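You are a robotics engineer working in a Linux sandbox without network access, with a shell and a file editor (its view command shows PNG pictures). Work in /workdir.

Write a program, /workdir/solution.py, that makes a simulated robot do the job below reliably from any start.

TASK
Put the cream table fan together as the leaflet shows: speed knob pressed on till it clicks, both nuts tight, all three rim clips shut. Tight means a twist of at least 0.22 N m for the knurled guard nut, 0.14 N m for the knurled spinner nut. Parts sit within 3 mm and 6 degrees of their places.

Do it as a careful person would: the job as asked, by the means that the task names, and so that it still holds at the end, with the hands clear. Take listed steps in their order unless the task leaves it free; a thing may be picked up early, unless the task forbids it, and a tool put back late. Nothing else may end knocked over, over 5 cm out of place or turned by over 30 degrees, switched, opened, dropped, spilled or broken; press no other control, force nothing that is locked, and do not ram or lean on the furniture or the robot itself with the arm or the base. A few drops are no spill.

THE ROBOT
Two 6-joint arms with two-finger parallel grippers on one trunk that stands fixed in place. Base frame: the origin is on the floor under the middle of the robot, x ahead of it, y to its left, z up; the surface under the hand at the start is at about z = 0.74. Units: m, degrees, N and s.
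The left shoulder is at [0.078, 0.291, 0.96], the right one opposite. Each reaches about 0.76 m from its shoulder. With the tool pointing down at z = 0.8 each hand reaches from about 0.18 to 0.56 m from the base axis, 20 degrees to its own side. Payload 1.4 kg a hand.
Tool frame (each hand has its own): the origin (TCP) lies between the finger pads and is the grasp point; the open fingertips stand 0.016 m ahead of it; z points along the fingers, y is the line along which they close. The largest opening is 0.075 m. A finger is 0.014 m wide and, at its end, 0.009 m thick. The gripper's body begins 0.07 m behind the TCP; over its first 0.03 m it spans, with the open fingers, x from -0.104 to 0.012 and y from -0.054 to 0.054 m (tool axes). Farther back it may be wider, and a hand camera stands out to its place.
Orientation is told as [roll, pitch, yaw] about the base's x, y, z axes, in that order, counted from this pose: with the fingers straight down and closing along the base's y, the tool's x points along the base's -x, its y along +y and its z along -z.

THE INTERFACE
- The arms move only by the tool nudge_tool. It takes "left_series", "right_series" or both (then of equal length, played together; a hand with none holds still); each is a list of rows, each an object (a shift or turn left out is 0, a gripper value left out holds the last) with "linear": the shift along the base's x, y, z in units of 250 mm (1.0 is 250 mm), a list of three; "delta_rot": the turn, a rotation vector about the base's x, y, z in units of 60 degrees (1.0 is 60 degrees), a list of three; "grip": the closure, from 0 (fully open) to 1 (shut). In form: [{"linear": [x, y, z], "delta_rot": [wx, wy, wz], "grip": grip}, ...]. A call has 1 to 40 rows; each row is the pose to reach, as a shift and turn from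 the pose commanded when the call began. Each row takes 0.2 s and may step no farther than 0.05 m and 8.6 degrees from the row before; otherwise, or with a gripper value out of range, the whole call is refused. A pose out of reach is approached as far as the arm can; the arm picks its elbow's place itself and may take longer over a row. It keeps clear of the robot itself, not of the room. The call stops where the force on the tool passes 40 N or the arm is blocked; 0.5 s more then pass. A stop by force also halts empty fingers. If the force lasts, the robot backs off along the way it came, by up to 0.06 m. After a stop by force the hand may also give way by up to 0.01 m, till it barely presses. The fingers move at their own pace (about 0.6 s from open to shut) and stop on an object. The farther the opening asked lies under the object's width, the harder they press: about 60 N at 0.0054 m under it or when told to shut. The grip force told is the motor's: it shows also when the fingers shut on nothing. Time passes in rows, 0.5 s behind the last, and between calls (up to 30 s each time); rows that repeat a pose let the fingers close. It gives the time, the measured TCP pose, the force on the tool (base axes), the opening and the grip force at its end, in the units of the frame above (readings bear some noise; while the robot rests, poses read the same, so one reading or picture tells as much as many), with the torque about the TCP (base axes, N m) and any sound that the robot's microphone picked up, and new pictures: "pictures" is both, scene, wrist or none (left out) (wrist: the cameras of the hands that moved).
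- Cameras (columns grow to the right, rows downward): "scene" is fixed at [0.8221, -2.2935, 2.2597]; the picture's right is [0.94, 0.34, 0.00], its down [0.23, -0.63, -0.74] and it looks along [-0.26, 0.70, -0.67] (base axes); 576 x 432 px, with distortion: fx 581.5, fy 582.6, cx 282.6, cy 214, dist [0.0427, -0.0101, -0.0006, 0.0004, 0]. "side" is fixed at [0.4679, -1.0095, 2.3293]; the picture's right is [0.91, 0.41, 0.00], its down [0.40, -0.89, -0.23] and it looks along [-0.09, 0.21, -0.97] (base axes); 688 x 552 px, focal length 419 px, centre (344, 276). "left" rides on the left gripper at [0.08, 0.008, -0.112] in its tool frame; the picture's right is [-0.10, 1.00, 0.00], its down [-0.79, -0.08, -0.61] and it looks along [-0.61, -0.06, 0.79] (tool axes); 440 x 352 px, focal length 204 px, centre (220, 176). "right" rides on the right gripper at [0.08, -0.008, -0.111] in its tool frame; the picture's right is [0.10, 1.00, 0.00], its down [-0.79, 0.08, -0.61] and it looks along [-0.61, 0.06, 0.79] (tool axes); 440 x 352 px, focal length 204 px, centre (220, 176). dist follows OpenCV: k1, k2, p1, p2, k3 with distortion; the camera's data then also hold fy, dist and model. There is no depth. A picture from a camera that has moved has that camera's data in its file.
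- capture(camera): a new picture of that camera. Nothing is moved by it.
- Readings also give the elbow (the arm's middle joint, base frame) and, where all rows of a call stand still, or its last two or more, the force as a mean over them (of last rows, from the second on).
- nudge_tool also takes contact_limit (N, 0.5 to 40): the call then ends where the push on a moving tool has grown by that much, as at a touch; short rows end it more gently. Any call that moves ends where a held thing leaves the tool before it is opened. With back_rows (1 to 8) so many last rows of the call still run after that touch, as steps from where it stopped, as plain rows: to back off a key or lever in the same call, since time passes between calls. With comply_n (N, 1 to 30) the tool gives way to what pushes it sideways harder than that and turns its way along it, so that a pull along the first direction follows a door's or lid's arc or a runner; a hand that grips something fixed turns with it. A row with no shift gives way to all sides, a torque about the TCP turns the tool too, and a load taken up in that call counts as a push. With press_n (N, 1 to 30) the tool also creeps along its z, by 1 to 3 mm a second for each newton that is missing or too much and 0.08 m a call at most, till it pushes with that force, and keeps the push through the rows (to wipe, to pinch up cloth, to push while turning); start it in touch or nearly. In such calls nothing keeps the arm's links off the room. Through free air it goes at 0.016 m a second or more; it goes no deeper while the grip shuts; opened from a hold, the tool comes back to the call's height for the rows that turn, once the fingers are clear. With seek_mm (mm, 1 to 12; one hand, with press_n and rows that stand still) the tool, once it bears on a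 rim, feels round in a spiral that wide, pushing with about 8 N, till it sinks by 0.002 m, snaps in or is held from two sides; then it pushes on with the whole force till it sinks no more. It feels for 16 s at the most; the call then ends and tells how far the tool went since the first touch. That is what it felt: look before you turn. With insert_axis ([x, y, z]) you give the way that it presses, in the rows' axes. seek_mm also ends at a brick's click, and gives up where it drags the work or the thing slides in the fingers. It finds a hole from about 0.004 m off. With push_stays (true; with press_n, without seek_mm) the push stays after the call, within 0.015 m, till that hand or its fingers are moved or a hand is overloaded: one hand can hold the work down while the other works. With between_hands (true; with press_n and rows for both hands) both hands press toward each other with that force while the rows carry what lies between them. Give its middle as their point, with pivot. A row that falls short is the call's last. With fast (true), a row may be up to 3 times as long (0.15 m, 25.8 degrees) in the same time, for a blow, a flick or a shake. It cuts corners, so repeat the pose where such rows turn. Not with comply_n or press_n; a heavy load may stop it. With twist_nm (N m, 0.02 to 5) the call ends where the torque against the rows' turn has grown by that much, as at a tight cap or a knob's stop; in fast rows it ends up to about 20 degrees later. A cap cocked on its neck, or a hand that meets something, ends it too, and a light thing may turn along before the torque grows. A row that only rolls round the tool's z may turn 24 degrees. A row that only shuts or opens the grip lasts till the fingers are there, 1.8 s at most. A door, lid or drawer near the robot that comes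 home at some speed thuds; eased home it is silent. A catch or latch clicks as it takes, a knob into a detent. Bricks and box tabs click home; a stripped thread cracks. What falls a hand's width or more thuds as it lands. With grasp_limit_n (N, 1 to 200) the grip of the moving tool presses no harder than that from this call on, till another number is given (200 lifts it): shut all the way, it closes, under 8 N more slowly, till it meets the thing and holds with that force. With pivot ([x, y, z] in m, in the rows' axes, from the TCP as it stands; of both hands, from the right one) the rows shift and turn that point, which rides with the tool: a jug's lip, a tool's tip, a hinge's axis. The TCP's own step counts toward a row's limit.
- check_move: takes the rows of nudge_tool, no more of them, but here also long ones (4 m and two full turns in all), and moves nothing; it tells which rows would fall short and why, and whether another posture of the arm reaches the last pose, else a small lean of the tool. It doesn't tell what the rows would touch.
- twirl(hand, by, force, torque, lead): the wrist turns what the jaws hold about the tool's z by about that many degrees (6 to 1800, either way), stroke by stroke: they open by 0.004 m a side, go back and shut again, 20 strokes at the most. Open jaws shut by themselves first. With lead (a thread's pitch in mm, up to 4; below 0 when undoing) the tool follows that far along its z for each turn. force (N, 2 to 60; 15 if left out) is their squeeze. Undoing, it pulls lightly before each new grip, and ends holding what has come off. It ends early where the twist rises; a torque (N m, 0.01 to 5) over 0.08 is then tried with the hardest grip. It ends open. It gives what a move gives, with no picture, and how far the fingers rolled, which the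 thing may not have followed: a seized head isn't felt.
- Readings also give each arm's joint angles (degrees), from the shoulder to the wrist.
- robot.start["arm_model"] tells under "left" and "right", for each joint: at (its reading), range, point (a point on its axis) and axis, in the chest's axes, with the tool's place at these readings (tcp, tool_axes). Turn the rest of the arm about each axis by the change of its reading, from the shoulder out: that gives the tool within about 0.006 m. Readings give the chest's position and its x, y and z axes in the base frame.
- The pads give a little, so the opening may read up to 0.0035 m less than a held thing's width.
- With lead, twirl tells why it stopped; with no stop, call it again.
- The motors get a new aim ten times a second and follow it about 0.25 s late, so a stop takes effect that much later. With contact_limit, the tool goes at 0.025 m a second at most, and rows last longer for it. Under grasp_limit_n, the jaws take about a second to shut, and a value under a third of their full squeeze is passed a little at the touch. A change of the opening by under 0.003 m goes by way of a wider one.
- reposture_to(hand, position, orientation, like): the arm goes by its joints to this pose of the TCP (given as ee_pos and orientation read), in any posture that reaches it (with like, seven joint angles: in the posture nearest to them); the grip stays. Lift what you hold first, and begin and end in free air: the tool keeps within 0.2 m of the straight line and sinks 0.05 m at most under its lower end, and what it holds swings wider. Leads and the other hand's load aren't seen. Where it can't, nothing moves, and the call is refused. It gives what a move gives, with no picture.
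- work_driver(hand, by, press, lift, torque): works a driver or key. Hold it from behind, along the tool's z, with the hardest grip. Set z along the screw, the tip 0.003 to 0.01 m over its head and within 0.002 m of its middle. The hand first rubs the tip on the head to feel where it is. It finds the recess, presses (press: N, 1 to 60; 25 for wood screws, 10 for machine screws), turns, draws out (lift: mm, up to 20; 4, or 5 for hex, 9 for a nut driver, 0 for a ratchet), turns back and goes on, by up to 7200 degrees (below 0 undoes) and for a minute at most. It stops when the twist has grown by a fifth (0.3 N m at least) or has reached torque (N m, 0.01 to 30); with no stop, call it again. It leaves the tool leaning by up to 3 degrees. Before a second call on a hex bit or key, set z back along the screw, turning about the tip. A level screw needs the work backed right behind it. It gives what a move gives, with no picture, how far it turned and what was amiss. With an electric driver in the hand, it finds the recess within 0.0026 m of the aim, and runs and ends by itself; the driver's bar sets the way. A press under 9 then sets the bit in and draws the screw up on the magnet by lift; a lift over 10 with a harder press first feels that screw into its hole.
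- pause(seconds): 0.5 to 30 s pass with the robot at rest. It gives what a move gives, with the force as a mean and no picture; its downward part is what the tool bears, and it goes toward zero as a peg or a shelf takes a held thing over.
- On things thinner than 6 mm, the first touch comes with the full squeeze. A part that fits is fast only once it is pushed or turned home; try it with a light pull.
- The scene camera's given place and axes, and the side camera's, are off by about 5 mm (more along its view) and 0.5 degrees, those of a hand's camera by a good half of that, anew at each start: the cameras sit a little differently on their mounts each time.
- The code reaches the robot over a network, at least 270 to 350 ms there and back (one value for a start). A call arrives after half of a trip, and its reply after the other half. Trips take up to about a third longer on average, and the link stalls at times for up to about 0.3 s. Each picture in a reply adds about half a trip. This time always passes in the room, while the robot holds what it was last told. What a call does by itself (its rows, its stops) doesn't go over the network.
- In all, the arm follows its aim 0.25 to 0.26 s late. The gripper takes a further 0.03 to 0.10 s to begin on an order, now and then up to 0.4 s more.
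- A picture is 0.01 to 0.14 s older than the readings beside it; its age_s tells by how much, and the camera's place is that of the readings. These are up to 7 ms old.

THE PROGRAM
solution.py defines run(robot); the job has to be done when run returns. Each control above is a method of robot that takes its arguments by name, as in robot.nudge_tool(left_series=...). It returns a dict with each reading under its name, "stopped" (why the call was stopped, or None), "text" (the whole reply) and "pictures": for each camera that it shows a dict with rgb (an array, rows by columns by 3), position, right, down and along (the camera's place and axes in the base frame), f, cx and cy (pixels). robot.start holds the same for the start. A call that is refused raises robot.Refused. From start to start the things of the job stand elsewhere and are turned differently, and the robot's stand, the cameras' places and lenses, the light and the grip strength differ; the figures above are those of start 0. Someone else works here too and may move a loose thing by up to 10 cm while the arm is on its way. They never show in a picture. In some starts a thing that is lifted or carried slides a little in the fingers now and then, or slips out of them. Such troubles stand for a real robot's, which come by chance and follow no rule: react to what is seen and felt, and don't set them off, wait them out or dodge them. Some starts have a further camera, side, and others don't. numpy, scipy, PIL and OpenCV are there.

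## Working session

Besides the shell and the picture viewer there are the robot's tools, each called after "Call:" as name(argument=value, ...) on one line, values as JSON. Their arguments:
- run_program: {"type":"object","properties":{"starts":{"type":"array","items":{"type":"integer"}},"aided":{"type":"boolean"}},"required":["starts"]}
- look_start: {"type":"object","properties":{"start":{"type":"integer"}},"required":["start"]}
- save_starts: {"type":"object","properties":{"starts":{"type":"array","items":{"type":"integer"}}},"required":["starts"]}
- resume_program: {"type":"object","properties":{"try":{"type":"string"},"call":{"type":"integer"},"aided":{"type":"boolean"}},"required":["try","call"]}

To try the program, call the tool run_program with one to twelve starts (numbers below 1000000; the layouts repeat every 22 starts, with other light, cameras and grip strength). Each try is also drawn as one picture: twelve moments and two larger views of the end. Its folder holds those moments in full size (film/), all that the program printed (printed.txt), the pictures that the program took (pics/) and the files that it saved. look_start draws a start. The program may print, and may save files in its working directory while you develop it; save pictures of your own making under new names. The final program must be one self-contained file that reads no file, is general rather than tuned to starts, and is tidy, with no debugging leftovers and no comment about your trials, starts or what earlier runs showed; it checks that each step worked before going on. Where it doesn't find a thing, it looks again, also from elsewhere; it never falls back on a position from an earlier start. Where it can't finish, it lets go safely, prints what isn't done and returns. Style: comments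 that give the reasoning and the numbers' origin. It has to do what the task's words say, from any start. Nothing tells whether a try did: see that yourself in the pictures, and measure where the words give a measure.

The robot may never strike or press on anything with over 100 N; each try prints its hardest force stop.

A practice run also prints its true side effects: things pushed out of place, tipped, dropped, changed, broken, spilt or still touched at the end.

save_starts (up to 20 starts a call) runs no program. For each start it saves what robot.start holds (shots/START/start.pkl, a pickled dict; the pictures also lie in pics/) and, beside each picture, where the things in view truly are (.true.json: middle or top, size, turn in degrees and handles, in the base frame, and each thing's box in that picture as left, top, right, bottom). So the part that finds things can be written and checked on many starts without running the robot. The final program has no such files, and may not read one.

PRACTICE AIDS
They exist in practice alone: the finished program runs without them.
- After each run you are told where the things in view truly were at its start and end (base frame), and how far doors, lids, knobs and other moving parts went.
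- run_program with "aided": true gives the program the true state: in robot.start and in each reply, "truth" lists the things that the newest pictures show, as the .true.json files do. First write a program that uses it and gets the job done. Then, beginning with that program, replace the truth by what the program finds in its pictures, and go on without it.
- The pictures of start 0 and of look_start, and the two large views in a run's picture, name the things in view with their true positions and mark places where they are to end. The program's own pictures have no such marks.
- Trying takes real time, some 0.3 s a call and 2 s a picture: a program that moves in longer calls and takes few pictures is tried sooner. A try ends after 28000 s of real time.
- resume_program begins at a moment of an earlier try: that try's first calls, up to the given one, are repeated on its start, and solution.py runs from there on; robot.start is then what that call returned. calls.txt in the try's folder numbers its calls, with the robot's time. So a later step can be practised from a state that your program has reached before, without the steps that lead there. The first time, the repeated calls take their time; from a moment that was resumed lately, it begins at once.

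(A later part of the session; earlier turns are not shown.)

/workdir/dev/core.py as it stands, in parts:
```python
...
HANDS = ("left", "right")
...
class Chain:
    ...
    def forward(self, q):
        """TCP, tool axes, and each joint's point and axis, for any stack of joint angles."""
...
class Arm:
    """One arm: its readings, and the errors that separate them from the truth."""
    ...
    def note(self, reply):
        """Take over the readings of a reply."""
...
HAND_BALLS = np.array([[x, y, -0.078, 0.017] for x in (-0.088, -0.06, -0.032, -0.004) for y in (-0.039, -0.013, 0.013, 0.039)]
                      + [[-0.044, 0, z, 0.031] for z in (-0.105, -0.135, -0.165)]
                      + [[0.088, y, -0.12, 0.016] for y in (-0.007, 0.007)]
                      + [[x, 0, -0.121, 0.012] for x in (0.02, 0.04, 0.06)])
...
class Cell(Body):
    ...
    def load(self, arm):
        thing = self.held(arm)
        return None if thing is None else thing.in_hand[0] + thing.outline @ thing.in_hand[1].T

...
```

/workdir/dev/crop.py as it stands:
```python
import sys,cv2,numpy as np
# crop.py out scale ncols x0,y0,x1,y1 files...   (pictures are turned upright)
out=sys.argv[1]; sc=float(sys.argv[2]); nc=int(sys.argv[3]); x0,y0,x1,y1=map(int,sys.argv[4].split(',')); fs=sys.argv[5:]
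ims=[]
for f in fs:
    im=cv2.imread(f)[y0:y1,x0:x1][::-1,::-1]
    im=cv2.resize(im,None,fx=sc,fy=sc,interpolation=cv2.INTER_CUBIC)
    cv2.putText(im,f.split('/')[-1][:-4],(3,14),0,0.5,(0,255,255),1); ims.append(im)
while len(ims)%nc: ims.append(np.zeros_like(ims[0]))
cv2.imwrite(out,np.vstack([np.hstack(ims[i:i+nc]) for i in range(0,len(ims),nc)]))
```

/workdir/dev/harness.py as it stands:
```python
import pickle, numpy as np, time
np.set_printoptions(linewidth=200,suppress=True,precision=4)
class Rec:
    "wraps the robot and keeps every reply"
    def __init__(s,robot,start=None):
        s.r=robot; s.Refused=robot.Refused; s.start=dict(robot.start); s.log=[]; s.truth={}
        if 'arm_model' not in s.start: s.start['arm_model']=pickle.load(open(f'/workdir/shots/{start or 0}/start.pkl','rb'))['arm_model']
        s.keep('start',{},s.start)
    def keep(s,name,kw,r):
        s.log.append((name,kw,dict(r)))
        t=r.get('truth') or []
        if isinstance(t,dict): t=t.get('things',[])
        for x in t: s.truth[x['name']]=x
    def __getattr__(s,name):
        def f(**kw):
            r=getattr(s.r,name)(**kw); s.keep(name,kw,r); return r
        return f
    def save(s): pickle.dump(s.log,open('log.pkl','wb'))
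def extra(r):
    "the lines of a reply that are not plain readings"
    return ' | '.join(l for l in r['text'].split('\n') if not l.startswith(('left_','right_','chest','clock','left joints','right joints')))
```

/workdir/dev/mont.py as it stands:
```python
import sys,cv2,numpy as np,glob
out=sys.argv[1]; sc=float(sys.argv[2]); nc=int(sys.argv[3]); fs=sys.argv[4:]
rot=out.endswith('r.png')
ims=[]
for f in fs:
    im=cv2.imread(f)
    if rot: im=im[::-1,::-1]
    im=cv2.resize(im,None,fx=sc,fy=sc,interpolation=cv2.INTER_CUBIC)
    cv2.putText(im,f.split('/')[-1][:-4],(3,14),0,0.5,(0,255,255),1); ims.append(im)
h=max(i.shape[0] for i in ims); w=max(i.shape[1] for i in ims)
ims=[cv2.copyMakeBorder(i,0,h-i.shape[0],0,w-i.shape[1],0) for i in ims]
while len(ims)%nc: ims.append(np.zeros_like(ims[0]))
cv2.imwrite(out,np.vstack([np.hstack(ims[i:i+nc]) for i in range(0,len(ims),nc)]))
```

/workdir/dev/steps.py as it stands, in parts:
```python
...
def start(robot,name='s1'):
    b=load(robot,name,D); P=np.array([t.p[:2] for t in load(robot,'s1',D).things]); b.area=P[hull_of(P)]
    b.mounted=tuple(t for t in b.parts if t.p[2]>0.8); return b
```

```bash
cd /workdir && cut -c1-210 runs/025_start1/printed.txt | head -70; ls runs/025_start1/pics | grep png | tr '\n' ' '
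```

```text
330.0 right (157, np.float64(60.0), np.int64(45), np.float64(0.0112), 29)
watch True
 refit front guard [-1.8 -0.5  0.4] yaw -45.4 tilt 0.6 0.65 722 [0.2 0.3 0.1]
lag [0.1 2.7 1.7]
135 tip r,z [ 9.7 15. ] lag [-0.8 -0.3] F [1.5 0.5] clip 104.5 g ([0.448, -0.046, 0.949], -43.0, 0) fan ([0.429, -0.069, 0.841], -43.0, 0) []
120 tip r,z [11.8 13.6] lag [ 1.8 -2.8] F [-1.6  1.3] clip 99.2 g ([0.448, -0.047, 0.949], -43.0, 0) fan ([0.429, -0.069, 0.841], -43.0, 0) []
105 tip r,z [12.9 11. ] lag [ 2.6 -4.7] F [-0.3 -0.2] clip 88.0 g ([0.449, -0.047, 0.949], -43.0, 0) fan ([0.429, -0.069, 0.841], -43.0, 0) []
90 tip r,z [14.   6.3] lag [ 2.  -4.8] F [-0.7  1.1] clip 67.0 g ([0.449, -0.047, 0.949], -43.0, 0) fan ([0.429, -0.069, 0.841], -43.0, 0) []
75 tip r,z [14.2 -0.2] lag [ 1.2 -2.9] F [-1.3  0. ] clip 45.6 g ([0.449, -0.047, 0.949], -43.0, 0) fan ([0.429, -0.069, 0.841], -43.0, 0) []
60 tip r,z [14.3 -4.5] lag [-0.  -3.2] F [-0.3 -0.2] clip 32.2 g ([0.449, -0.047, 0.949], -43.0, 0) fan ([0.429, -0.069, 0.841], -43.0, 0) []
50 tip r,z [14.1 -5.5] lag [-1.5 -4.8] F [1.2 0.9] clip 27.9 g ([0.449, -0.047, 0.949], -43.0, 0) fan ([0.429, -0.069, 0.841], -43.0, 0) []
40 tip r,z [ 12.6 -10.2] lag [-3.3 -2.3] F [0.3 0.4] clip 0.2 g ([0.448, -0.047, 0.949], -43.0, 0) fan ([0.429, -0.069, 0.841], -43.0, 0) []
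30 tip r,z [ 11.8 -12.8] lag [-5.1 -1.5] F [0.6 0.9] clip 0.2 g ([0.448, -0.047, 0.949], -43.0, 0) fan ([0.429, -0.069, 0.841], -43.0, 0) []
22 tip r,z [ 11.2 -14.7] lag [-6.9 -0.7] F [1.  0.3] clip 0.2 g ([0.448, -0.047, 0.949], -43.0, 0) fan ([0.429, -0.069, 0.841], -43.0, 0) []
15 tip r,z [ 10.7 -16.7] lag [-8.5  0.5] F [ 1.7 -1.2] clip 0.2 g ([0.448, -0.047, 0.949], -43.0, 0) fan ([0.429, -0.069, 0.841], -43.0, 0) []
back tip r,z [ 32.6 -19.6] lag [ 0.4 -0.7] F [-0.7  0.4] clip 0.2 g ([0.448, -0.047, 0.949], -43.0, 0) fan ([0.429, -0.069, 0.841], -43.0, 0) []
90.0 left (-138, np.float64(70.0), np.int64(-45), np.float64(0.0107), 17)
watch True
 refit front guard [ 0.9  1.7 -0.1] yaw -47.2 tilt 0.2 0.72 737 [0.2 0.2 0.1]
lag [ 2.6 -0.7 -0.8]
135 tip r,z [10.4 14.9] lag [ 2.6 -2.5] F [-0.5 -0.4] clip 108.5 g ([0.448, -0.047, 0.949], -43.0, 0) fan ([0.429, -0.069, 0.841], -43.0, 0) []
120 tip r,z [11.9 12.9] lag [ 5.3 -4.4] F [-2.1  0.2] clip 101.5 g ([0.448, -0.047, 0.949], -43.0, 0) fan ([0.429, -0.069, 0.841], -43.0, 0) []
105 tip r,z [14.5  8.8] lag [ 4.8 -4.7] F [-1.2 -0.1] clip 85.2 g ([0.449, -0.047, 0.949], -43.0, 0) fan ([0.429, -0.069, 0.841], -43.0, 0) []
90 tip r,z [16.2  4.3] lag [ 3.6 -5. ] F [-0.8  0.5] clip 70.9 g ([0.449, -0.046, 0.949], -43.0, 0) fan ([0.429, -0.069, 0.841], -43.0, 0) []
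75 tip r,z [16.5  0.6] lag [ 2.8 -6.1] F [0.5 0.6] clip 63.4 g ([0.448, -0.047, 0.949], -42.0, 0) fan ([0.429, -0.069, 0.841], -43.0, 0) []
60 tip r,z [16.4 -8.2] lag [ 1.7 -1.7] F [ 1.1 -0.3] clip 29.7 g ([0.448, -0.047, 0.949], -42.0, 0) fan ([0.429, -0.069, 0.841], -43.0, 0) []
50 tip r,z [ 15.  -13.7] lag [1.4 1.2] F [-0.5 -0.3] clip 0.2 g ([0.448, -0.047, 0.949], -41.0, 0) fan ([0.429, -0.069, 0.841], -43.0, 0) []
40 tip r,z [ 12.2 -17.9] lag [1.1 3. ] F [-1.7 -0.6] clip 0.2 g ([0.448, -0.047, 0.949], -41.0, 0) fan ([0.429, -0.069, 0.841], -43.0, 0) []
30 tip r,z [  9.3 -21.6] lag [1.3 4.9] F [ 0.7 -0.4] clip -0.0 g ([0.448, -0.047, 0.949], -41.0, 0) fan ([0.429, -0.069, 0.841], -43.0, 0) []
22 tip r,z [  8.2 -22.4] lag [0.1 4.5] F [ 0.9 -0.4] clip -0.0 g ([0.448, -0.047, 0.949], -41.0, 0) fan ([0.429, -0.069, 0.841], -43.0, 0) []
15 tip r,z [  6.2 -23.3] lag [-0.1  4.7] F [ 1.  -0.1] clip -0.0 g ([0.448, -0.047, 0.949], -41.0, 0) fan ([0.429, -0.069, 0.841], -43.0, 0) []
back tip r,z [ 28.9 -19.1] lag [ 3.6 -0.9] F [-1.  -0.4] clip 0.0 g ([0.448, -0.047, 0.949], -40.0, 0) fan ([0.429, -0.069, 0.841], -43.0, 0) []
210.0 right (-180, np.float64(60.0), np.int64(-90), np.float64(0.0135), 29)
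watch True
 refit front guard [-1.9 -1.5 -0.4] yaw -47.4 tilt 0.4 0.64 699 [0.3 0.2 0.1]
lag [ 3.   0.8 -1. ]
135 tip r,z [ 9.5 13.6] lag [-0.3 -1.5] F [-0.3  0.2] clip 102.7 g ([0.448, -0.047, 0.949], -40.0, 0) fan ([0.429, -0.069, 0.841], -43.0, 0) []
120 tip r,z [13.3 11.5] lag [ 0.1 -3.2] F [-0.4 -0.1] clip 91.8 g ([0.448, -0.047, 0.949], -40.0, 0) fan ([0.429, -0.069, 0.841], -43.0, 0) []
105 tip r,z [14.8  8.3] lag [ 0.6 -4.6] F [-0.6  0.2] clip 80.9 g ([0.448, -0.047, 0.949], -40.0, 0) fan ([0.429, -0.069, 0.841], -43.0, 0) []
90 tip r,z [15.5  2.9] lag [ 0.5 -3.9] F [0.9 1.7] clip 75.4 g ([0.448, -0.047, 0.949], -40.0, 0) fan ([0.429, -0.069, 0.841], -43.0, 0) []
75 tip r,z [15.7 -1.8] lag [-0.4 -4. ] F [-0.4  0. ] clip 58.3 g ([0.448, -0.047, 0.949], -40.0, 0) fan ([0.429, -0.069, 0.841], -43.0, 0) []
60 tip r,z [15.3 -6.8] lag [-1.2 -3.5] F [0.7 0. ] clip 51.3 g ([0.448, -0.047, 0.949], -40.0, 0) fan ([0.429, -0.069, 0.841], -43.0, 0) []
50 tip r,z [15.1 -9.3] lag [-3.1 -3.6] F [0.1 0.3] clip 51.3 g ([0.448, -0.047, 0.949], -40.0, 0) fan ([0.429, -0.069, 0.841], -43.0, 0) []
40 tip r,z [ 12.2 -12.9] lag [-2.9 -2.2] F [-0.9  0.4] clip 51.3 g ([0.448, -0.047, 0.949], -40.0, 0) fan ([0.429, -0.069, 0.841], -43.0, 0) []
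30 tip r,z [  8.8 -14.3] lag [-2.2 -2.7] F [-0.4  1.1] clip 50.8 g ([0.448, -0.048, 0.949], -40.0, 0) fan ([0.429, -0.069, 0.841], -43.0, 0) []
22 tip r,z [  6.8 -14.7] lag [-2.6 -3.3] F [0.6 0.7] clip 49.3 g ([0.448, -0.048, 0.949], -40.0, 0) fan ([0.429, -0.069, 0.841], -43.0, 0) []
15 tip r,z [  4.3 -15.4] lag [-2.2 -3.4] F [0.2 0.7] clip 42.6 g ([0.449, -0.048, 0.949], -40.0, 0) fan ([0.429, -0.069, 0.841], -43.0, 0) []
0.002 tip r,z [  2.4 -17.7] lag [-2.3 -1.1] F [-0.6 -1. ] clip 41.4 g ([0.449, -0.048, 0.949], -39.0, 0) fan ([0.429, -0.069, 0.841], -43.0, 0) []
0.004 tip r,z [  0.4 -18.6] lag [-2.4 -0.3] F [ 1.4 -0.1] clip 41.4 g ([0.449, -0.048, 0.949], -39.0, 0) fan ([0.429, -0.069, 0.841], -43.0, 0) []
0.006 tip r,z [ -1.4 -19.7] lag [-2.6  0.9] F [0.3 1.3] clip 41.4 g ([0.449, -0.048, 0.949], -39.0, 0) fan ([0.429, -0.069, 0.841], -43.0, 0) []
back tip r,z [ 33.3 -20.7] lag [0.  0.8] F [-1.7  0. ] clip 41.7 g ([0.449, -0.048, 0.949], -37.0, 0) fan ([0.429, -0.069, 0.841], -43.0, 0) []
Traceback (most recent call last):
  File "solution.py", line 7, in run
    try: go(b)
         ~~^^^
  File "solution.py", line 32, in go
    b.park(o); b.park(arm)
               ~~~~~~^^^^^
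  File "/workdir/dev/core.py", line 1043, in park
    self.travel(arm, (np.array([0.26, 0.38 * arm.side, 1.0]), tool(15 * arm.side, 8)))
    ~~~~~~~~~~~^^^^^^^^^^^^^^^^^^^^^^^^^^^^^^^^^^^^^^^^^^^^^^^^^^^^^^^^^^^^^^^^^^^^^^^
  File "/workdir/dev/core.py", line 1036, in travel
    raise Trouble(f"the {arm.name} hand finds no free way to {np.round(pose[0], 3)}")
core.Trouble: the right hand finds no free way to [ 0.26 -0.38  1.  ]
721_left.png 722_right.png 727_left.png 730_left.png 733_left.png 737_left.png 740_left.png 741_left.png 742_right.png 744_left.png 745_right.png 752_left.png 753_right.png 759_right.png 762_right.png 765_right.png 769_right.png 772_right.png 773_left.png 774_right.png 776_left.png 777_right.png 783_left.png 784_right.png 792_left.png 795_left.png 798_left.png 802_left.png 805_left.png 809_left.png 810_right.png 812_left.png 813_right.png 
```

```bash
cd /workdir && python3 - <<'E'
import pickle,sys
sys.path.insert(0,'dev')
from harness import extra
L=pickle.load(open('/workdir/runs/025_start1/log.pkl','rb'))
print({extra(r)[:150] for n,k,r in L[1:] if n=='nudge_tool'})
print(L[5][2].keys())
E
P=runs/025_start1/pics; python3 dev/mont.py pics/a.png 1 4 $P/721_left.png $P/722_right.png $P/744_left.png $P/745_right.png $P/752_left.png $P/753_right.png $P/773_left.png $P/774_right.png $P/783_left.png $P/784_right.png $P/809_left.png $P/810_right.png
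```

```text
{'', 'the right forearm leant on something, up to 4 N', 'the right forearm leant on something, up to 5 N', 'the right forearm leant on something, up to 6 N'}
dict_keys(['stopped', 'text', 'taken', 'truth', 'pictures'])
```

View /workdir/pics/a.png

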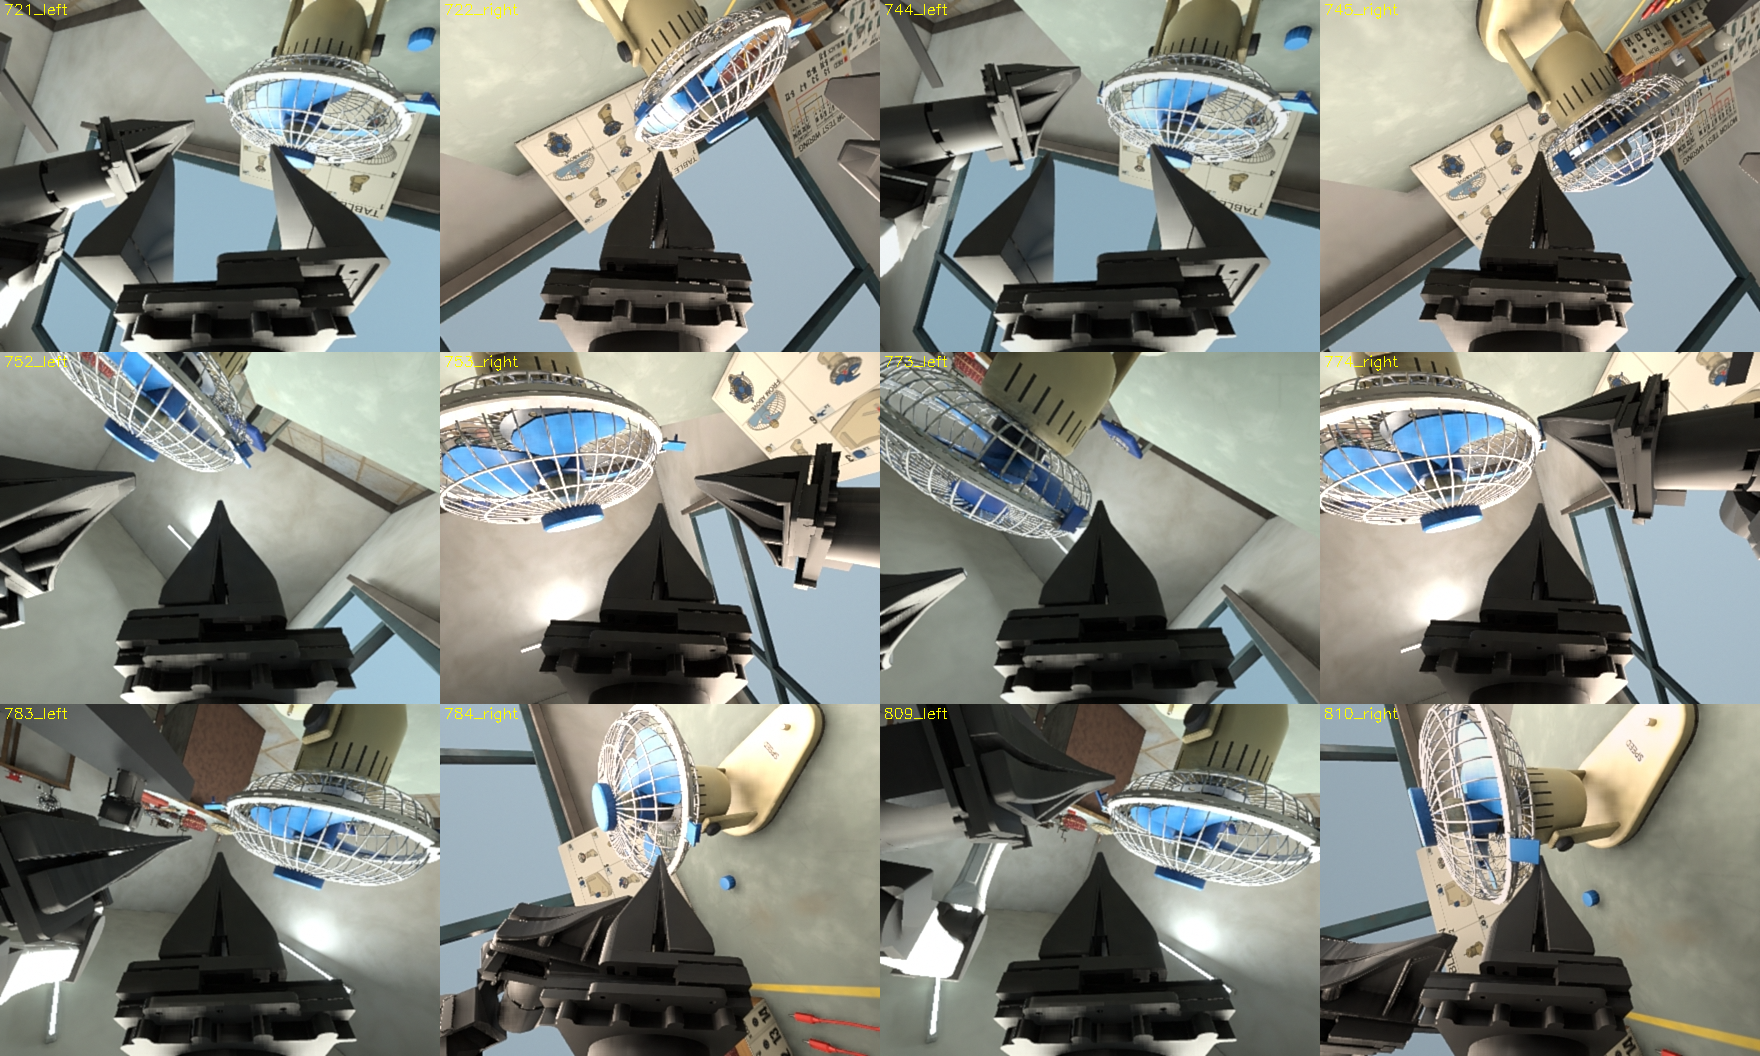

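```bash
cd /workdir && cat > /tmp/c2.py <<'E'
import sys,glob,os; sys.path.insert(0,'/workdir/dev')
from rect import *
from harness import extra
for run in sorted(os.listdir('/workdir/runs')):
    f=f'/workdir/runs/{run}/log.pkl'
    if not os.path.exists(f): continue
    L=pickle.load(open(f,'rb'))
    for k,(n,kw,r) in enumerate(L):
        if 'leant' in r.get('text','') or 'touch' in r.get('text','').lower():
            print(run,k,n,extra(r)[:100],r['right_joint angles'],r['right_elbow'],r['right_ee_pos'],r['left_ee_pos'])
s=pickle.load(open('/workdir/shots/1/start.pkl','rb'))
a=Arm(s,'right'); print(a.told.points,a.told.axes,a.told.tcp,np.degrees(a.told.limits),np.degrees(a.told.home))
L=pickle.load(open('/workdir/runs/025_start1/log.pkl','rb'))
for k,(n,kw,r) in enumerate(L):
    if 'leant' in r.get('text',''):
        a.note(r); print(k,a.forward(a.q)[2][2:5].round(3).tolist())
E
python3 /tmp/c2.py
```

```text
Traceback (most recent call last):
  File "/tmp/c2.py", line 8, in <module>
    for k,(n,kw,r) in enumerate(L):
          ^^^^^^^^
ValueError: too many values to unpack (expected 3)
```

View /workdir/runs/025_start1/film.png

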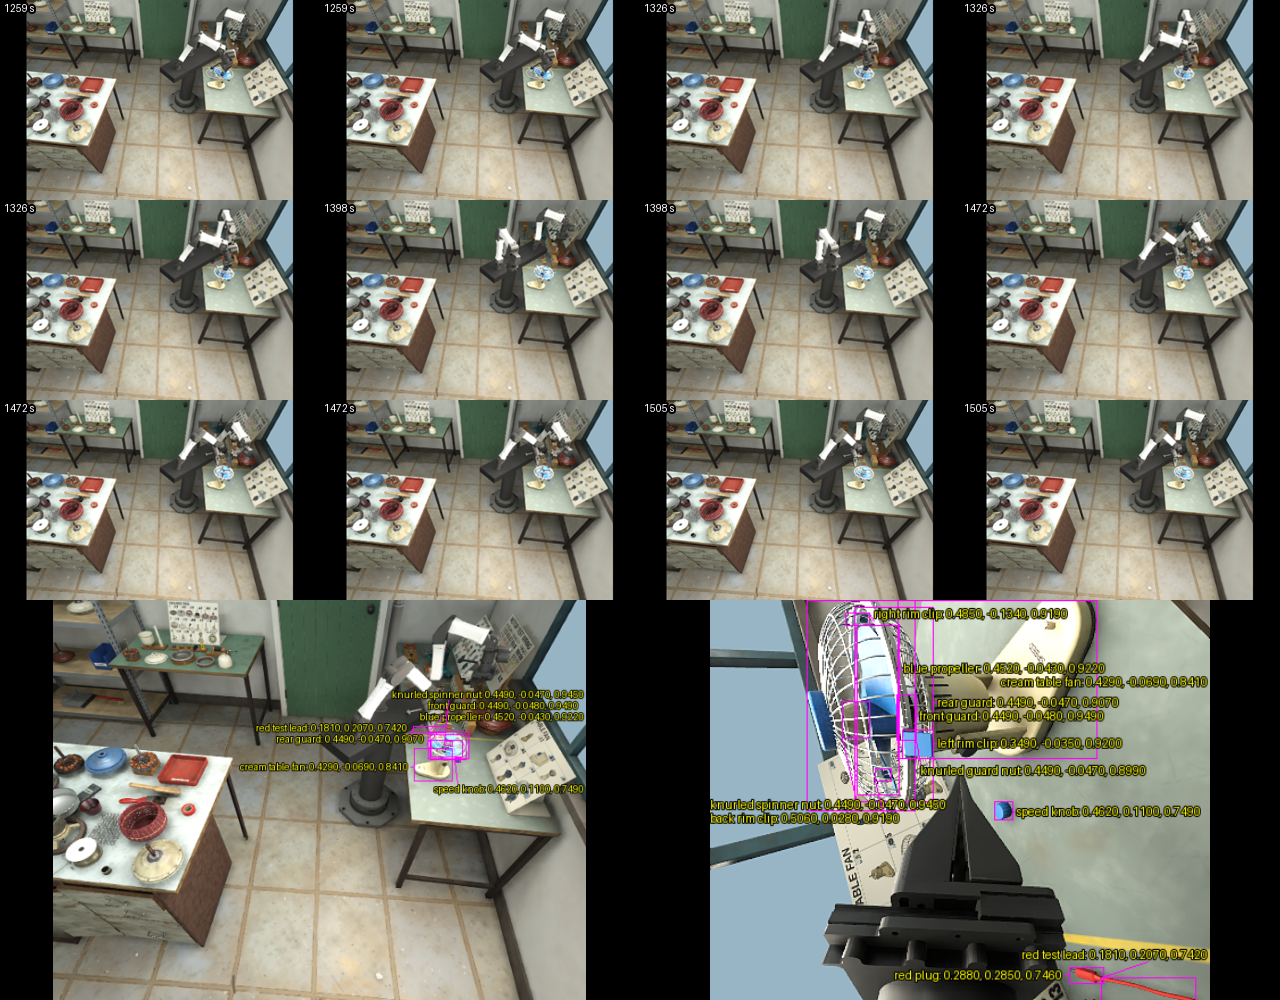

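```bash
cd /workdir && sed -i 's/    for k,(n,kw,r) in enumerate(L):\n        if .leant. in r.get(.text.,..) or/X/' /tmp/c2.py && python3 - <<'E'
import re
s=open('/tmp/c2.py').read()
s=s.replace("    L=pickle.load(open(f,'rb'))\n","    L=pickle.load(open(f,'rb'))\n    if len(L[0])!=3: continue\n")
open('/tmp/c2.py','w').write(s)
E
python3 /tmp/c2.py | cut -c1-250; python3 dev/crop.py pics/a.png 4 2 300,50,480,200 runs/025_start1/film/$(ls runs/025_start1/film | tail -3 | head -1) runs/025_start1/film/$(ls runs/025_start1/film | sed -n 7p); ls runs/025_start1/film
```

```text
009_start1 25 nudge_tool the right tool went since the first touch: [-0.0009, -0.0008, -0.0096] | heard: snap | stopped in ro [28.3, 18.7, 0.0, 138.8, -15.4, 83.6, -7.1] [0.1536, -0.2502, 1.2116] [0.3768, -0.1149, 0.7903] [0.3023, -0.0533, 0.8628]
010_start1 0 start the right tool went since the first touch: [-0.0001, -0.0005, -0.0008] | heard: snap | stopped in ro [27.8, 17.6, 0.0, 138.8, -14.3, 82.9, -7.7] [0.1492, -0.2524, 1.2115] [0.3766, -0.1169, 0.7949] [0.3026, -0.0528, 0.8628]
011_start1 0 start the right tool went since the first touch: [-0.0001, -0.0005, -0.0008] | heard: snap | stopped in ro [27.8, 17.6, 0.0, 138.8, -14.3, 82.9, -7.7] [0.1492, -0.2524, 1.2115] [0.3766, -0.1169, 0.7949] [0.3026, -0.0528, 0.8628]
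012_start1 0 start the right tool went since the first touch: [-0.0001, -0.0005, -0.0008] | heard: snap | stopped in ro [27.8, 17.6, 0.0, 138.8, -14.3, 82.9, -7.7] [0.1492, -0.2524, 1.2115] [0.3766, -0.1169, 0.7949] [0.3026, -0.0528, 0.8628]
013_start1 0 start the right tool went since the first touch: [-0.0001, -0.0005, -0.0008] | heard: snap | stopped in ro [27.8, 17.6, 0.0, 138.8, -14.3, 82.9, -7.7] [0.1492, -0.2524, 1.2115] [0.3766, -0.1169, 0.7949] [0.3026, -0.0528, 0.8628]
015_start1 55 nudge_tool the left tool went since the first touch: [0.0004, -0.0001, -0.0018] [6.7, 2.4, 0.0, 95.9, 55.3, 50.1, -52.8] [0.0903, -0.2964, 1.2275] [0.4059, -0.1788, 1.0353] [0.4474, -0.0493, 0.9171]
025_start1 21 nudge_tool the right forearm leant on something, up to 4 N [1.6, 33.0, 0.0, 89.3, 41.4, 31.2, -26.9] [0.2237, -0.2962, 1.1802] [0.4713, -0.1566, 0.9199] [0.3738, -0.1393, 1.0068]
025_start1 22 nudge_tool the right forearm leant on something, up to 5 N [1.7, 33.0, 0.0, 90.0, 39.8, 31.2, -25.7] [0.2237, -0.2962, 1.1802] [0.4724, -0.1557, 0.918] [0.3733, -0.1381, 1.0061]
025_start1 26 nudge_tool the right forearm leant on something, up to 6 N [-1.3, 36.0, 0.0, 85.0, 48.4, 31.2, -33.0] [0.2332, -0.3061, 1.1714] [0.4759, -0.1798, 0.9144] [0.3733, -0.1381, 1.0061]
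[[ 0.06   -0.2999  0.9189]
 [ 0.0752 -0.287   0.9598]
 [ 0.1081 -0.2591  1.2203]
 [ 0.299  -0.0975  1.2526]
 [ 0.3293 -0.0718  1.1787]
 [ 0.2991 -0.0972  1.1433]] [[ 0.      0.      1.    ]
 [-0.6463  0.7631  0.    ]
 [-0.6463  0.7631  0.    ]
 [-0.6463  0.7631  0.    ]
 [-0.7631 -0.6463 -0.0023]
 [-0.002   0.0059 -1.    ]] [ 0.2548 -0.0965  1.0124] [[-148.  173.]
 [ -88.  118.]
 [   2.  175.]
 [ -88.   88.]
 [   2.  178.]
 [-118.  118.]] [40.26  9.38 87.01 83.48 89.67 40.18]
21 [[0.224, -0.295, 1.181], [0.463, -0.289, 1.101], [0.522, -0.287, 1.041]]
22 [[0.224, -0.295, 1.181], [0.462, -0.288, 1.098], [0.522, -0.287, 1.039]]
26 [[0.235, -0.304, 1.173], [0.476, -0.31, 1.099], [0.529, -0.311, 1.033]]
00_1259s.png
01_1259s.png
02_1326s.png
03_1326s.png
04_1326s.png
05_1398s.png
06_1398s.png
07_1472s.png
08_1472s.png
09_1472s.png
10_1505s.png
11_1505s.png
```

View /workdir/pics/a.png

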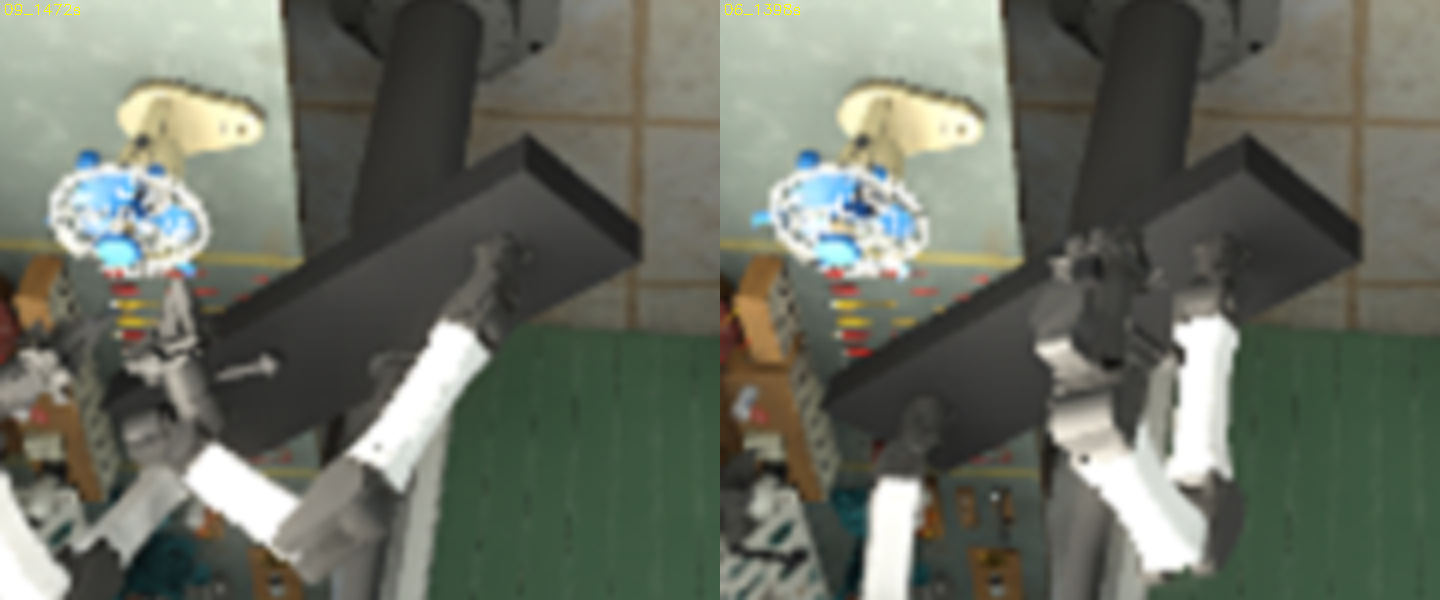

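```bash
cd /workdir && cat > /tmp/c3.py <<'E'
import sys,glob,os; sys.path.insert(0,'/workdir/dev')
from rect import *
from harness import extra
s=pickle.load(open('/workdir/shots/1/start.pkl','rb'))
rows=[]
for run in sorted(os.listdir('/workdir/runs')):
    f=f'/workdir/runs/{run}/log.pkl'
    if not os.path.exists(f): continue
    L=pickle.load(open(f,'rb'))
    if len(L[0])!=3: continue
    arms=[Arm(s,h) for h in HANDS]
    for k,(n,kw,r) in enumerate(L):
        if n!='nudge_tool': continue
        for a in arms:
            if a.name+'_series' not in kw: continue
            a.note(r); p,R,P,A=a.forward(a.q)
            c=p+HAND_BALLS[:,:3]@R.T; seg=np.linspace(P[2],P[3],50)
            d=cdist(c,seg).min(1)-HAND_BALLS[:,3]; j=d.argmin()
            rows.append((round(d[j],4),run,k,a.name,HAND_BALLS[j,:3],np.degrees(a.q).round(),'leant' in r['text'],cdist(c,seg)[j].argmin(), r[a.name+'_wrist_force']))
rows.sort(key=lambda x:x[0])
for r in rows[:28]: print(*r)
print([ (r[0],r[4]) for r in rows if r[6]])
E
python3 /tmp/c3.py | cut -c1-250
```

```text
0.0434 025_start1 32 left [-0.044  0.    -0.165] [ 11.  54.  48.  53.  20. -16.] False 49 [-5.1, -0.7, -0.7]
0.0434 025_start1 36 left [-0.044  0.    -0.165] [ 12.  52.  56.  44.  20. -13.] False 49 [5.3, 0.9, -0.6]
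0.0434 025_start1 37 left [-0.044  0.    -0.165] [ 12.  53.  56.  44.  20. -13.] False 49 [-1.2, 0.1, 0.0]
0.0434 025_start1 38 left [-0.044  0.    -0.165] [ 12.  52.  57.  43.  20. -12.] False 49 [-1.9, -0.7, 0.0]
0.0434 025_start1 39 left [-0.044  0.    -0.165] [ 12.  53.  55.  44.  20. -13.] False 49 [-1.3, 0.6, -0.4]
0.0434 025_start1 40 left [-0.044  0.    -0.165] [ 12.  54.  54.  45.  20. -14.] False 49 [-1.8, -1.2, 0.2]
0.0434 025_start1 42 left [-0.044  0.    -0.165] [ 12.  55.  54.  45.  20. -14.] False 49 [-0.1, -1.6, -0.1]
0.0434 025_start1 43 left [-0.044  0.    -0.165] [ 12.  55.  54.  44.  20. -15.] False 49 [-1.2, 0.0, 0.5]
0.0434 025_start1 45 left [-0.044  0.    -0.165] [ 12.  55.  55.  43.  20. -14.] False 49 [0.5, 0.2, 0.6]
0.0434 025_start1 46 left [-0.044  0.    -0.165] [ 12.  55.  57.  40.  20. -13.] False 49 [1.6, -0.1, -0.3]
0.0434 025_start1 48 left [-0.044  0.    -0.165] [ 12.  55.  59.  39.  20. -13.] False 49 [-1.0, 0.3, -0.3]
0.0434 025_start1 49 left [-0.044  0.    -0.165] [ 12.  55.  60.  38.  20. -13.] False 49 [-2.0, -0.4, -0.6]
0.0434 025_start1 50 left [-0.044  0.    -0.165] [ 12.  54.  62.  36.  20. -12.] False 49 [1.2, -0.2, -0.4]
0.0434 025_start1 52 left [-0.044  0.    -0.165] [ 13.  54.  63.  35.  21. -11.] False 49 [0.8, 0.5, -0.4]
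0.0434 025_start1 53 left [-0.044  0.    -0.165] [ 13.  53.  64.  34.  21. -11.] False 49 [1.2, 0.2, -0.1]
0.0434 025_start1 57 left [-0.044  0.    -0.165] [ 10.  60.  50.  48.  19. -18.] False 49 [-1.3, -0.1, -0.4]
0.0435 025_start1 64 left [-0.044  0.    -0.165] [ 19.  31.  76.  73.  26. -62.] False 49 [-0.9, -0.5, 0.4]
0.0436 022_start1 16 left [-0.044  0.    -0.165] [ 14.  20.  88.  49.  28. -85.] False 49 [-1.0, 0.2, 0.0]
0.0436 024_start1 51 right [-0.044  0.    -0.165] [ 66.  28.  80.  79. 151. 104.] False 48 [-0.2, -3.8, -0.4]
0.0436 025_start1 63 right [-0.044  0.    -0.165] [ 71.  27.  90.  54. 149.  -4.] False 49 [0.2, -0.2, -0.6]
0.0436 025_start1 67 right [-0.044  0.    -0.165] [ 70.  27.  94.  48. 149.  -6.] False 49 [-0.4, -0.2, 0.3]
0.0436 025_start1 68 right [-0.044  0.    -0.165] [ 69.  28.  95.  45. 149.  -8.] False 49 [-0.3, -0.2, -0.2]
0.0436 025_start1 69 right [-0.044  0.    -0.165] [ 69.  28.  95.  45. 149.  -8.] False 49 [0.0, -0.5, -0.3]
0.0436 025_start1 70 right [-0.044  0.    -0.165] [ 69.  28.  95.  46. 149.  -8.] False 49 [-0.4, -0.6, -0.1]
0.0436 025_start1 71 right [-0.044  0.    -0.165] [ 69.  28.  95.  45. 149.  -7.] False 49 [0.5, 0.6, 0.2]
0.0436 025_start1 72 right [-0.044  0.    -0.165] [ 70.  28.  95.  45. 149.  -6.] False 49 [0.5, 0.1, -0.1]
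0.0436 025_start1 74 right [-0.044  0.    -0.165] [ 70.  28.  96.  45. 149.  -6.] False 49 [0.6, 0.0, 0.2]
0.0436 025_start1 75 right [-0.044  0.    -0.165] [ 70.  29.  96.  45. 149.  -5.] False 49 [-1.1, -0.4, 1.7]
[(np.float64(0.0438), array([-0.044,  0.   , -0.165])), (np.float64(0.0438), array([-0.044,  0.   , -0.165])), (np.float64(0.0438), array([-0.044,  0.   , -0.165]))]
```

```bash
cd /workdir && python3 - <<'E'
s=open('/tmp/c3.py').read()
s=s.replace("d=cdist(c,seg).min(1)-HAND_BALLS[:,3]; j=d.argmin()","d=cdist(c,seg).min(1)-HAND_BALLS[:,3]+(HAND_BALLS[:,3]>0.03); j=d.argmin()")
s+="""
L=pickle.load(open('/workdir/runs/025_start1/log.pkl','rb'))
for k in range(3,29):
    n,kw,r=L[k]
    if n=='nudge_tool' and 'right_series' in kw: print(k,r['right_joint angles'],r['right_wrist_force'],r['right_torque'],extra(r),[x for x in rows if x[1]=='025_start1' and x[2]==k][0][0])
"""
s=s.replace("rows[:28]","rows[:12]")
open('/tmp/c3.py','w').write(s)
E
python3 /tmp/c3.py | cut -c1-250
```

```text
0.0959 006_start1 2 left [ 0.088  0.007 -0.12 ] [25.  0. 96. 80. 90.  0.] False 22 [0.8, -0.6, 0.2]
0.0959 008_start1 2 left [ 0.088 -0.007 -0.12 ] [25.  0. 96. 80. 90. -0.] False 22 [0.7, -0.6, 0.1]
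0.0982 008_start1 29 right [ 0.088  0.007 -0.12 ] [25. -1. 97. 79. 90.  0.] False 22 [0.0, -2.0, -2.3]
0.0983 006_start1 29 right [ 0.088  0.007 -0.12 ] [25. -1. 97. 79. 90.  0.] False 22 [-0.3, -1.2, -0.4]
0.0994 025_start1 57 left [-0.06  -0.039 -0.078] [ 10.  60.  50.  48.  19. -18.] False 49 [-1.3, -0.1, -0.4]
0.0996 025_start1 32 left [-0.06  -0.039 -0.078] [ 11.  54.  48.  53.  20. -16.] False 49 [-5.1, -0.7, -0.7]
0.0997 025_start1 40 left [-0.06  -0.039 -0.078] [ 12.  54.  54.  45.  20. -14.] False 49 [-1.8, -1.2, 0.2]
0.0998 025_start1 42 left [-0.06  -0.039 -0.078] [ 12.  55.  54.  45.  20. -14.] False 49 [-0.1, -1.6, -0.1]
0.0998 025_start1 43 left [-0.06  -0.039 -0.078] [ 12.  55.  54.  44.  20. -15.] False 49 [-1.2, 0.0, 0.5]
0.0999 025_start1 36 left [-0.06  -0.039 -0.078] [ 12.  52.  56.  44.  20. -13.] False 49 [5.3, 0.9, -0.6]
0.0999 025_start1 37 left [-0.06  -0.039 -0.078] [ 12.  53.  56.  44.  20. -13.] False 49 [-1.2, 0.1, 0.0]
0.0999 025_start1 39 left [-0.06  -0.039 -0.078] [ 12.  53.  55.  44.  20. -13.] False 49 [-1.3, 0.6, -0.4]
[(np.float64(0.1108), array([-0.088,  0.039, -0.078])), (np.float64(0.1115), array([-0.06 ,  0.039, -0.078])), (np.float64(0.1116), array([-0.06 ,  0.039, -0.078]))]
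6 [1.4, 32.2, 0.0, 82.0, 51.3, 31.8, -28.0] [1.3, 0.0, -0.3] [0.0, 0.03, 0.02]  0.1121
7 [1.9, 32.2, 0.0, 83.2, 49.3, 31.4, -27.6] [1.0, -0.6, -0.4] [-0.01, 0.04, -0.03]  0.1117
8 [1.7, 32.1, 0.0, 83.5, 49.0, 31.3, -27.7] [3.6, -0.5, 0.5] [0.0, -0.01, 0.01]  0.1115
9 [1.4, 32.3, 0.0, 83.6, 49.3, 31.1, -28.7] [-0.8, 1.4, 1.3] [0.02, 0.02, -0.03]  0.1114
11 [1.2, 32.5, 0.0, 83.8, 48.9, 31.0, -29.3] [-1.2, 0.0, -0.2] [-0.01, 0.0, 0.0]  0.1112
12 [1.1, 32.7, 0.0, 84.6, 47.9, 31.0, -29.2] [0.5, 0.9, 1.1] [0.0, 0.0, 0.02]  0.1112
14 [1.0, 33.4, 0.0, 85.1, 47.4, 31.0, -29.5] [-1.4, 0.9, 0.0] [0.02, 0.01, -0.05]  0.111
15 [1.1, 33.4, 0.0, 86.1, 46.0, 31.0, -29.3] [-1.4, -0.1, -0.2] [-0.02, 0.0, -0.04]  0.1111
17 [1.3, 33.4, 0.0, 86.3, 45.6, 31.0, -29.1] [1.2, -0.9, 0.9] [0.01, 0.0, 0.01]  0.1111
18 [1.4, 33.3, 0.0, 87.7, 43.4, 31.0, -28.0] [0.6, -0.1, 0.4] [0.01, 0.0, 0.01]  0.1113
19 [1.5, 33.2, 0.0, 88.6, 42.5, 31.2, -27.4] [-0.8, -0.9, 0.9] [0.02, -0.02, 0.01]  0.1115
21 [1.6, 33.0, 0.0, 89.3, 41.4, 31.2, -26.9] [0.0, -1.0, 0.3] [0.01, 0.04, -0.04] the right forearm leant on something, up to 4 N 0.1116
22 [1.7, 33.0, 0.0, 90.0, 39.8, 31.2, -25.7] [0.2, -1.7, -1.2] [0.01, 0.01, 0.0] the right forearm leant on something, up to 5 N 0.1115
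26 [-1.3, 36.0, 0.0, 85.0, 48.4, 31.2, -33.0] [-1.6, 0.3, 0.4] [-0.02, 0.03, 0.01] the right forearm leant on something, up to 6 N 0.1108
```

```bash
cd /workdir && P=runs/025_start1/pics; python3 dev/mont.py pics/ar.png 2 2 $P/737_left.png $P/741_left.png $P/742_right.png $P/744_left.png; python3 - <<'E'
import pickle
L=pickle.load(open('/workdir/runs/025_start1/log.pkl','rb'))
print(L[22][2]['text'])
print(L[22][2].keys())
E
```

```text
clock: 1380.9
left_ee_pos: [0.3733, -0.1381, 1.0061]
left_orientation: [-29.7, -43.1, 42.8]
left_wrist_force: [-0.4, 1.4, -0.1]
left_torque: [0.02, 0.04, 0.01]
left_grip_width: 0.0679
left_grasp_force: 0.1
left_joint angles: [63.8, 40.5, 0.0, 52.4, 61.3, 135.3, 83.7]
left_elbow: [0.1476, 0.1294, 1.1628]
right_ee_pos: [0.4724, -0.1557, 0.918]
right_orientation: [50.8, -38.4, 18.4]
right_wrist_force: [0.2, -1.7, -1.2]
right_torque: [0.01, 0.01, 0.0]
right_grip_width: 0.0
right_grasp_force: 38.1
right_joint angles: [1.7, 33.0, 0.0, 90.0, 39.8, 31.2, -25.7]
right_elbow: [0.2237, -0.2962, 1.1802]
right joints allow a turn about the tool's z of: [10.0, -90.0]
the right forearm leant on something, up to 5 N
chest position: [0.0, 0.0001, 0.9598]
chest axes: [[1.0, 0.0, 0.0], [0.0, 1.0, 0.0], [0.0, 0.0, 1.0]]
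dict_keys(['stopped', 'text', 'clock', 'left_ee_pos', 'left_orientation', 'left_wrist_force', 'left_torque', 'left_grip_width', 'left_grasp_force', 'left_joint angles', 'left_elbow', 'right_ee_pos', 'right_orientation', 'right_wrist_force', 'right_torque', 'right_grip_width', 'right_grasp_force', 'right_joint angles', 'right_elbow', "right joints allow a turn about the tool's z of", 'the right forearm leant on something, up to 5 N', 'chest position', 'chest axes', 'truth', 'pictures'])
```

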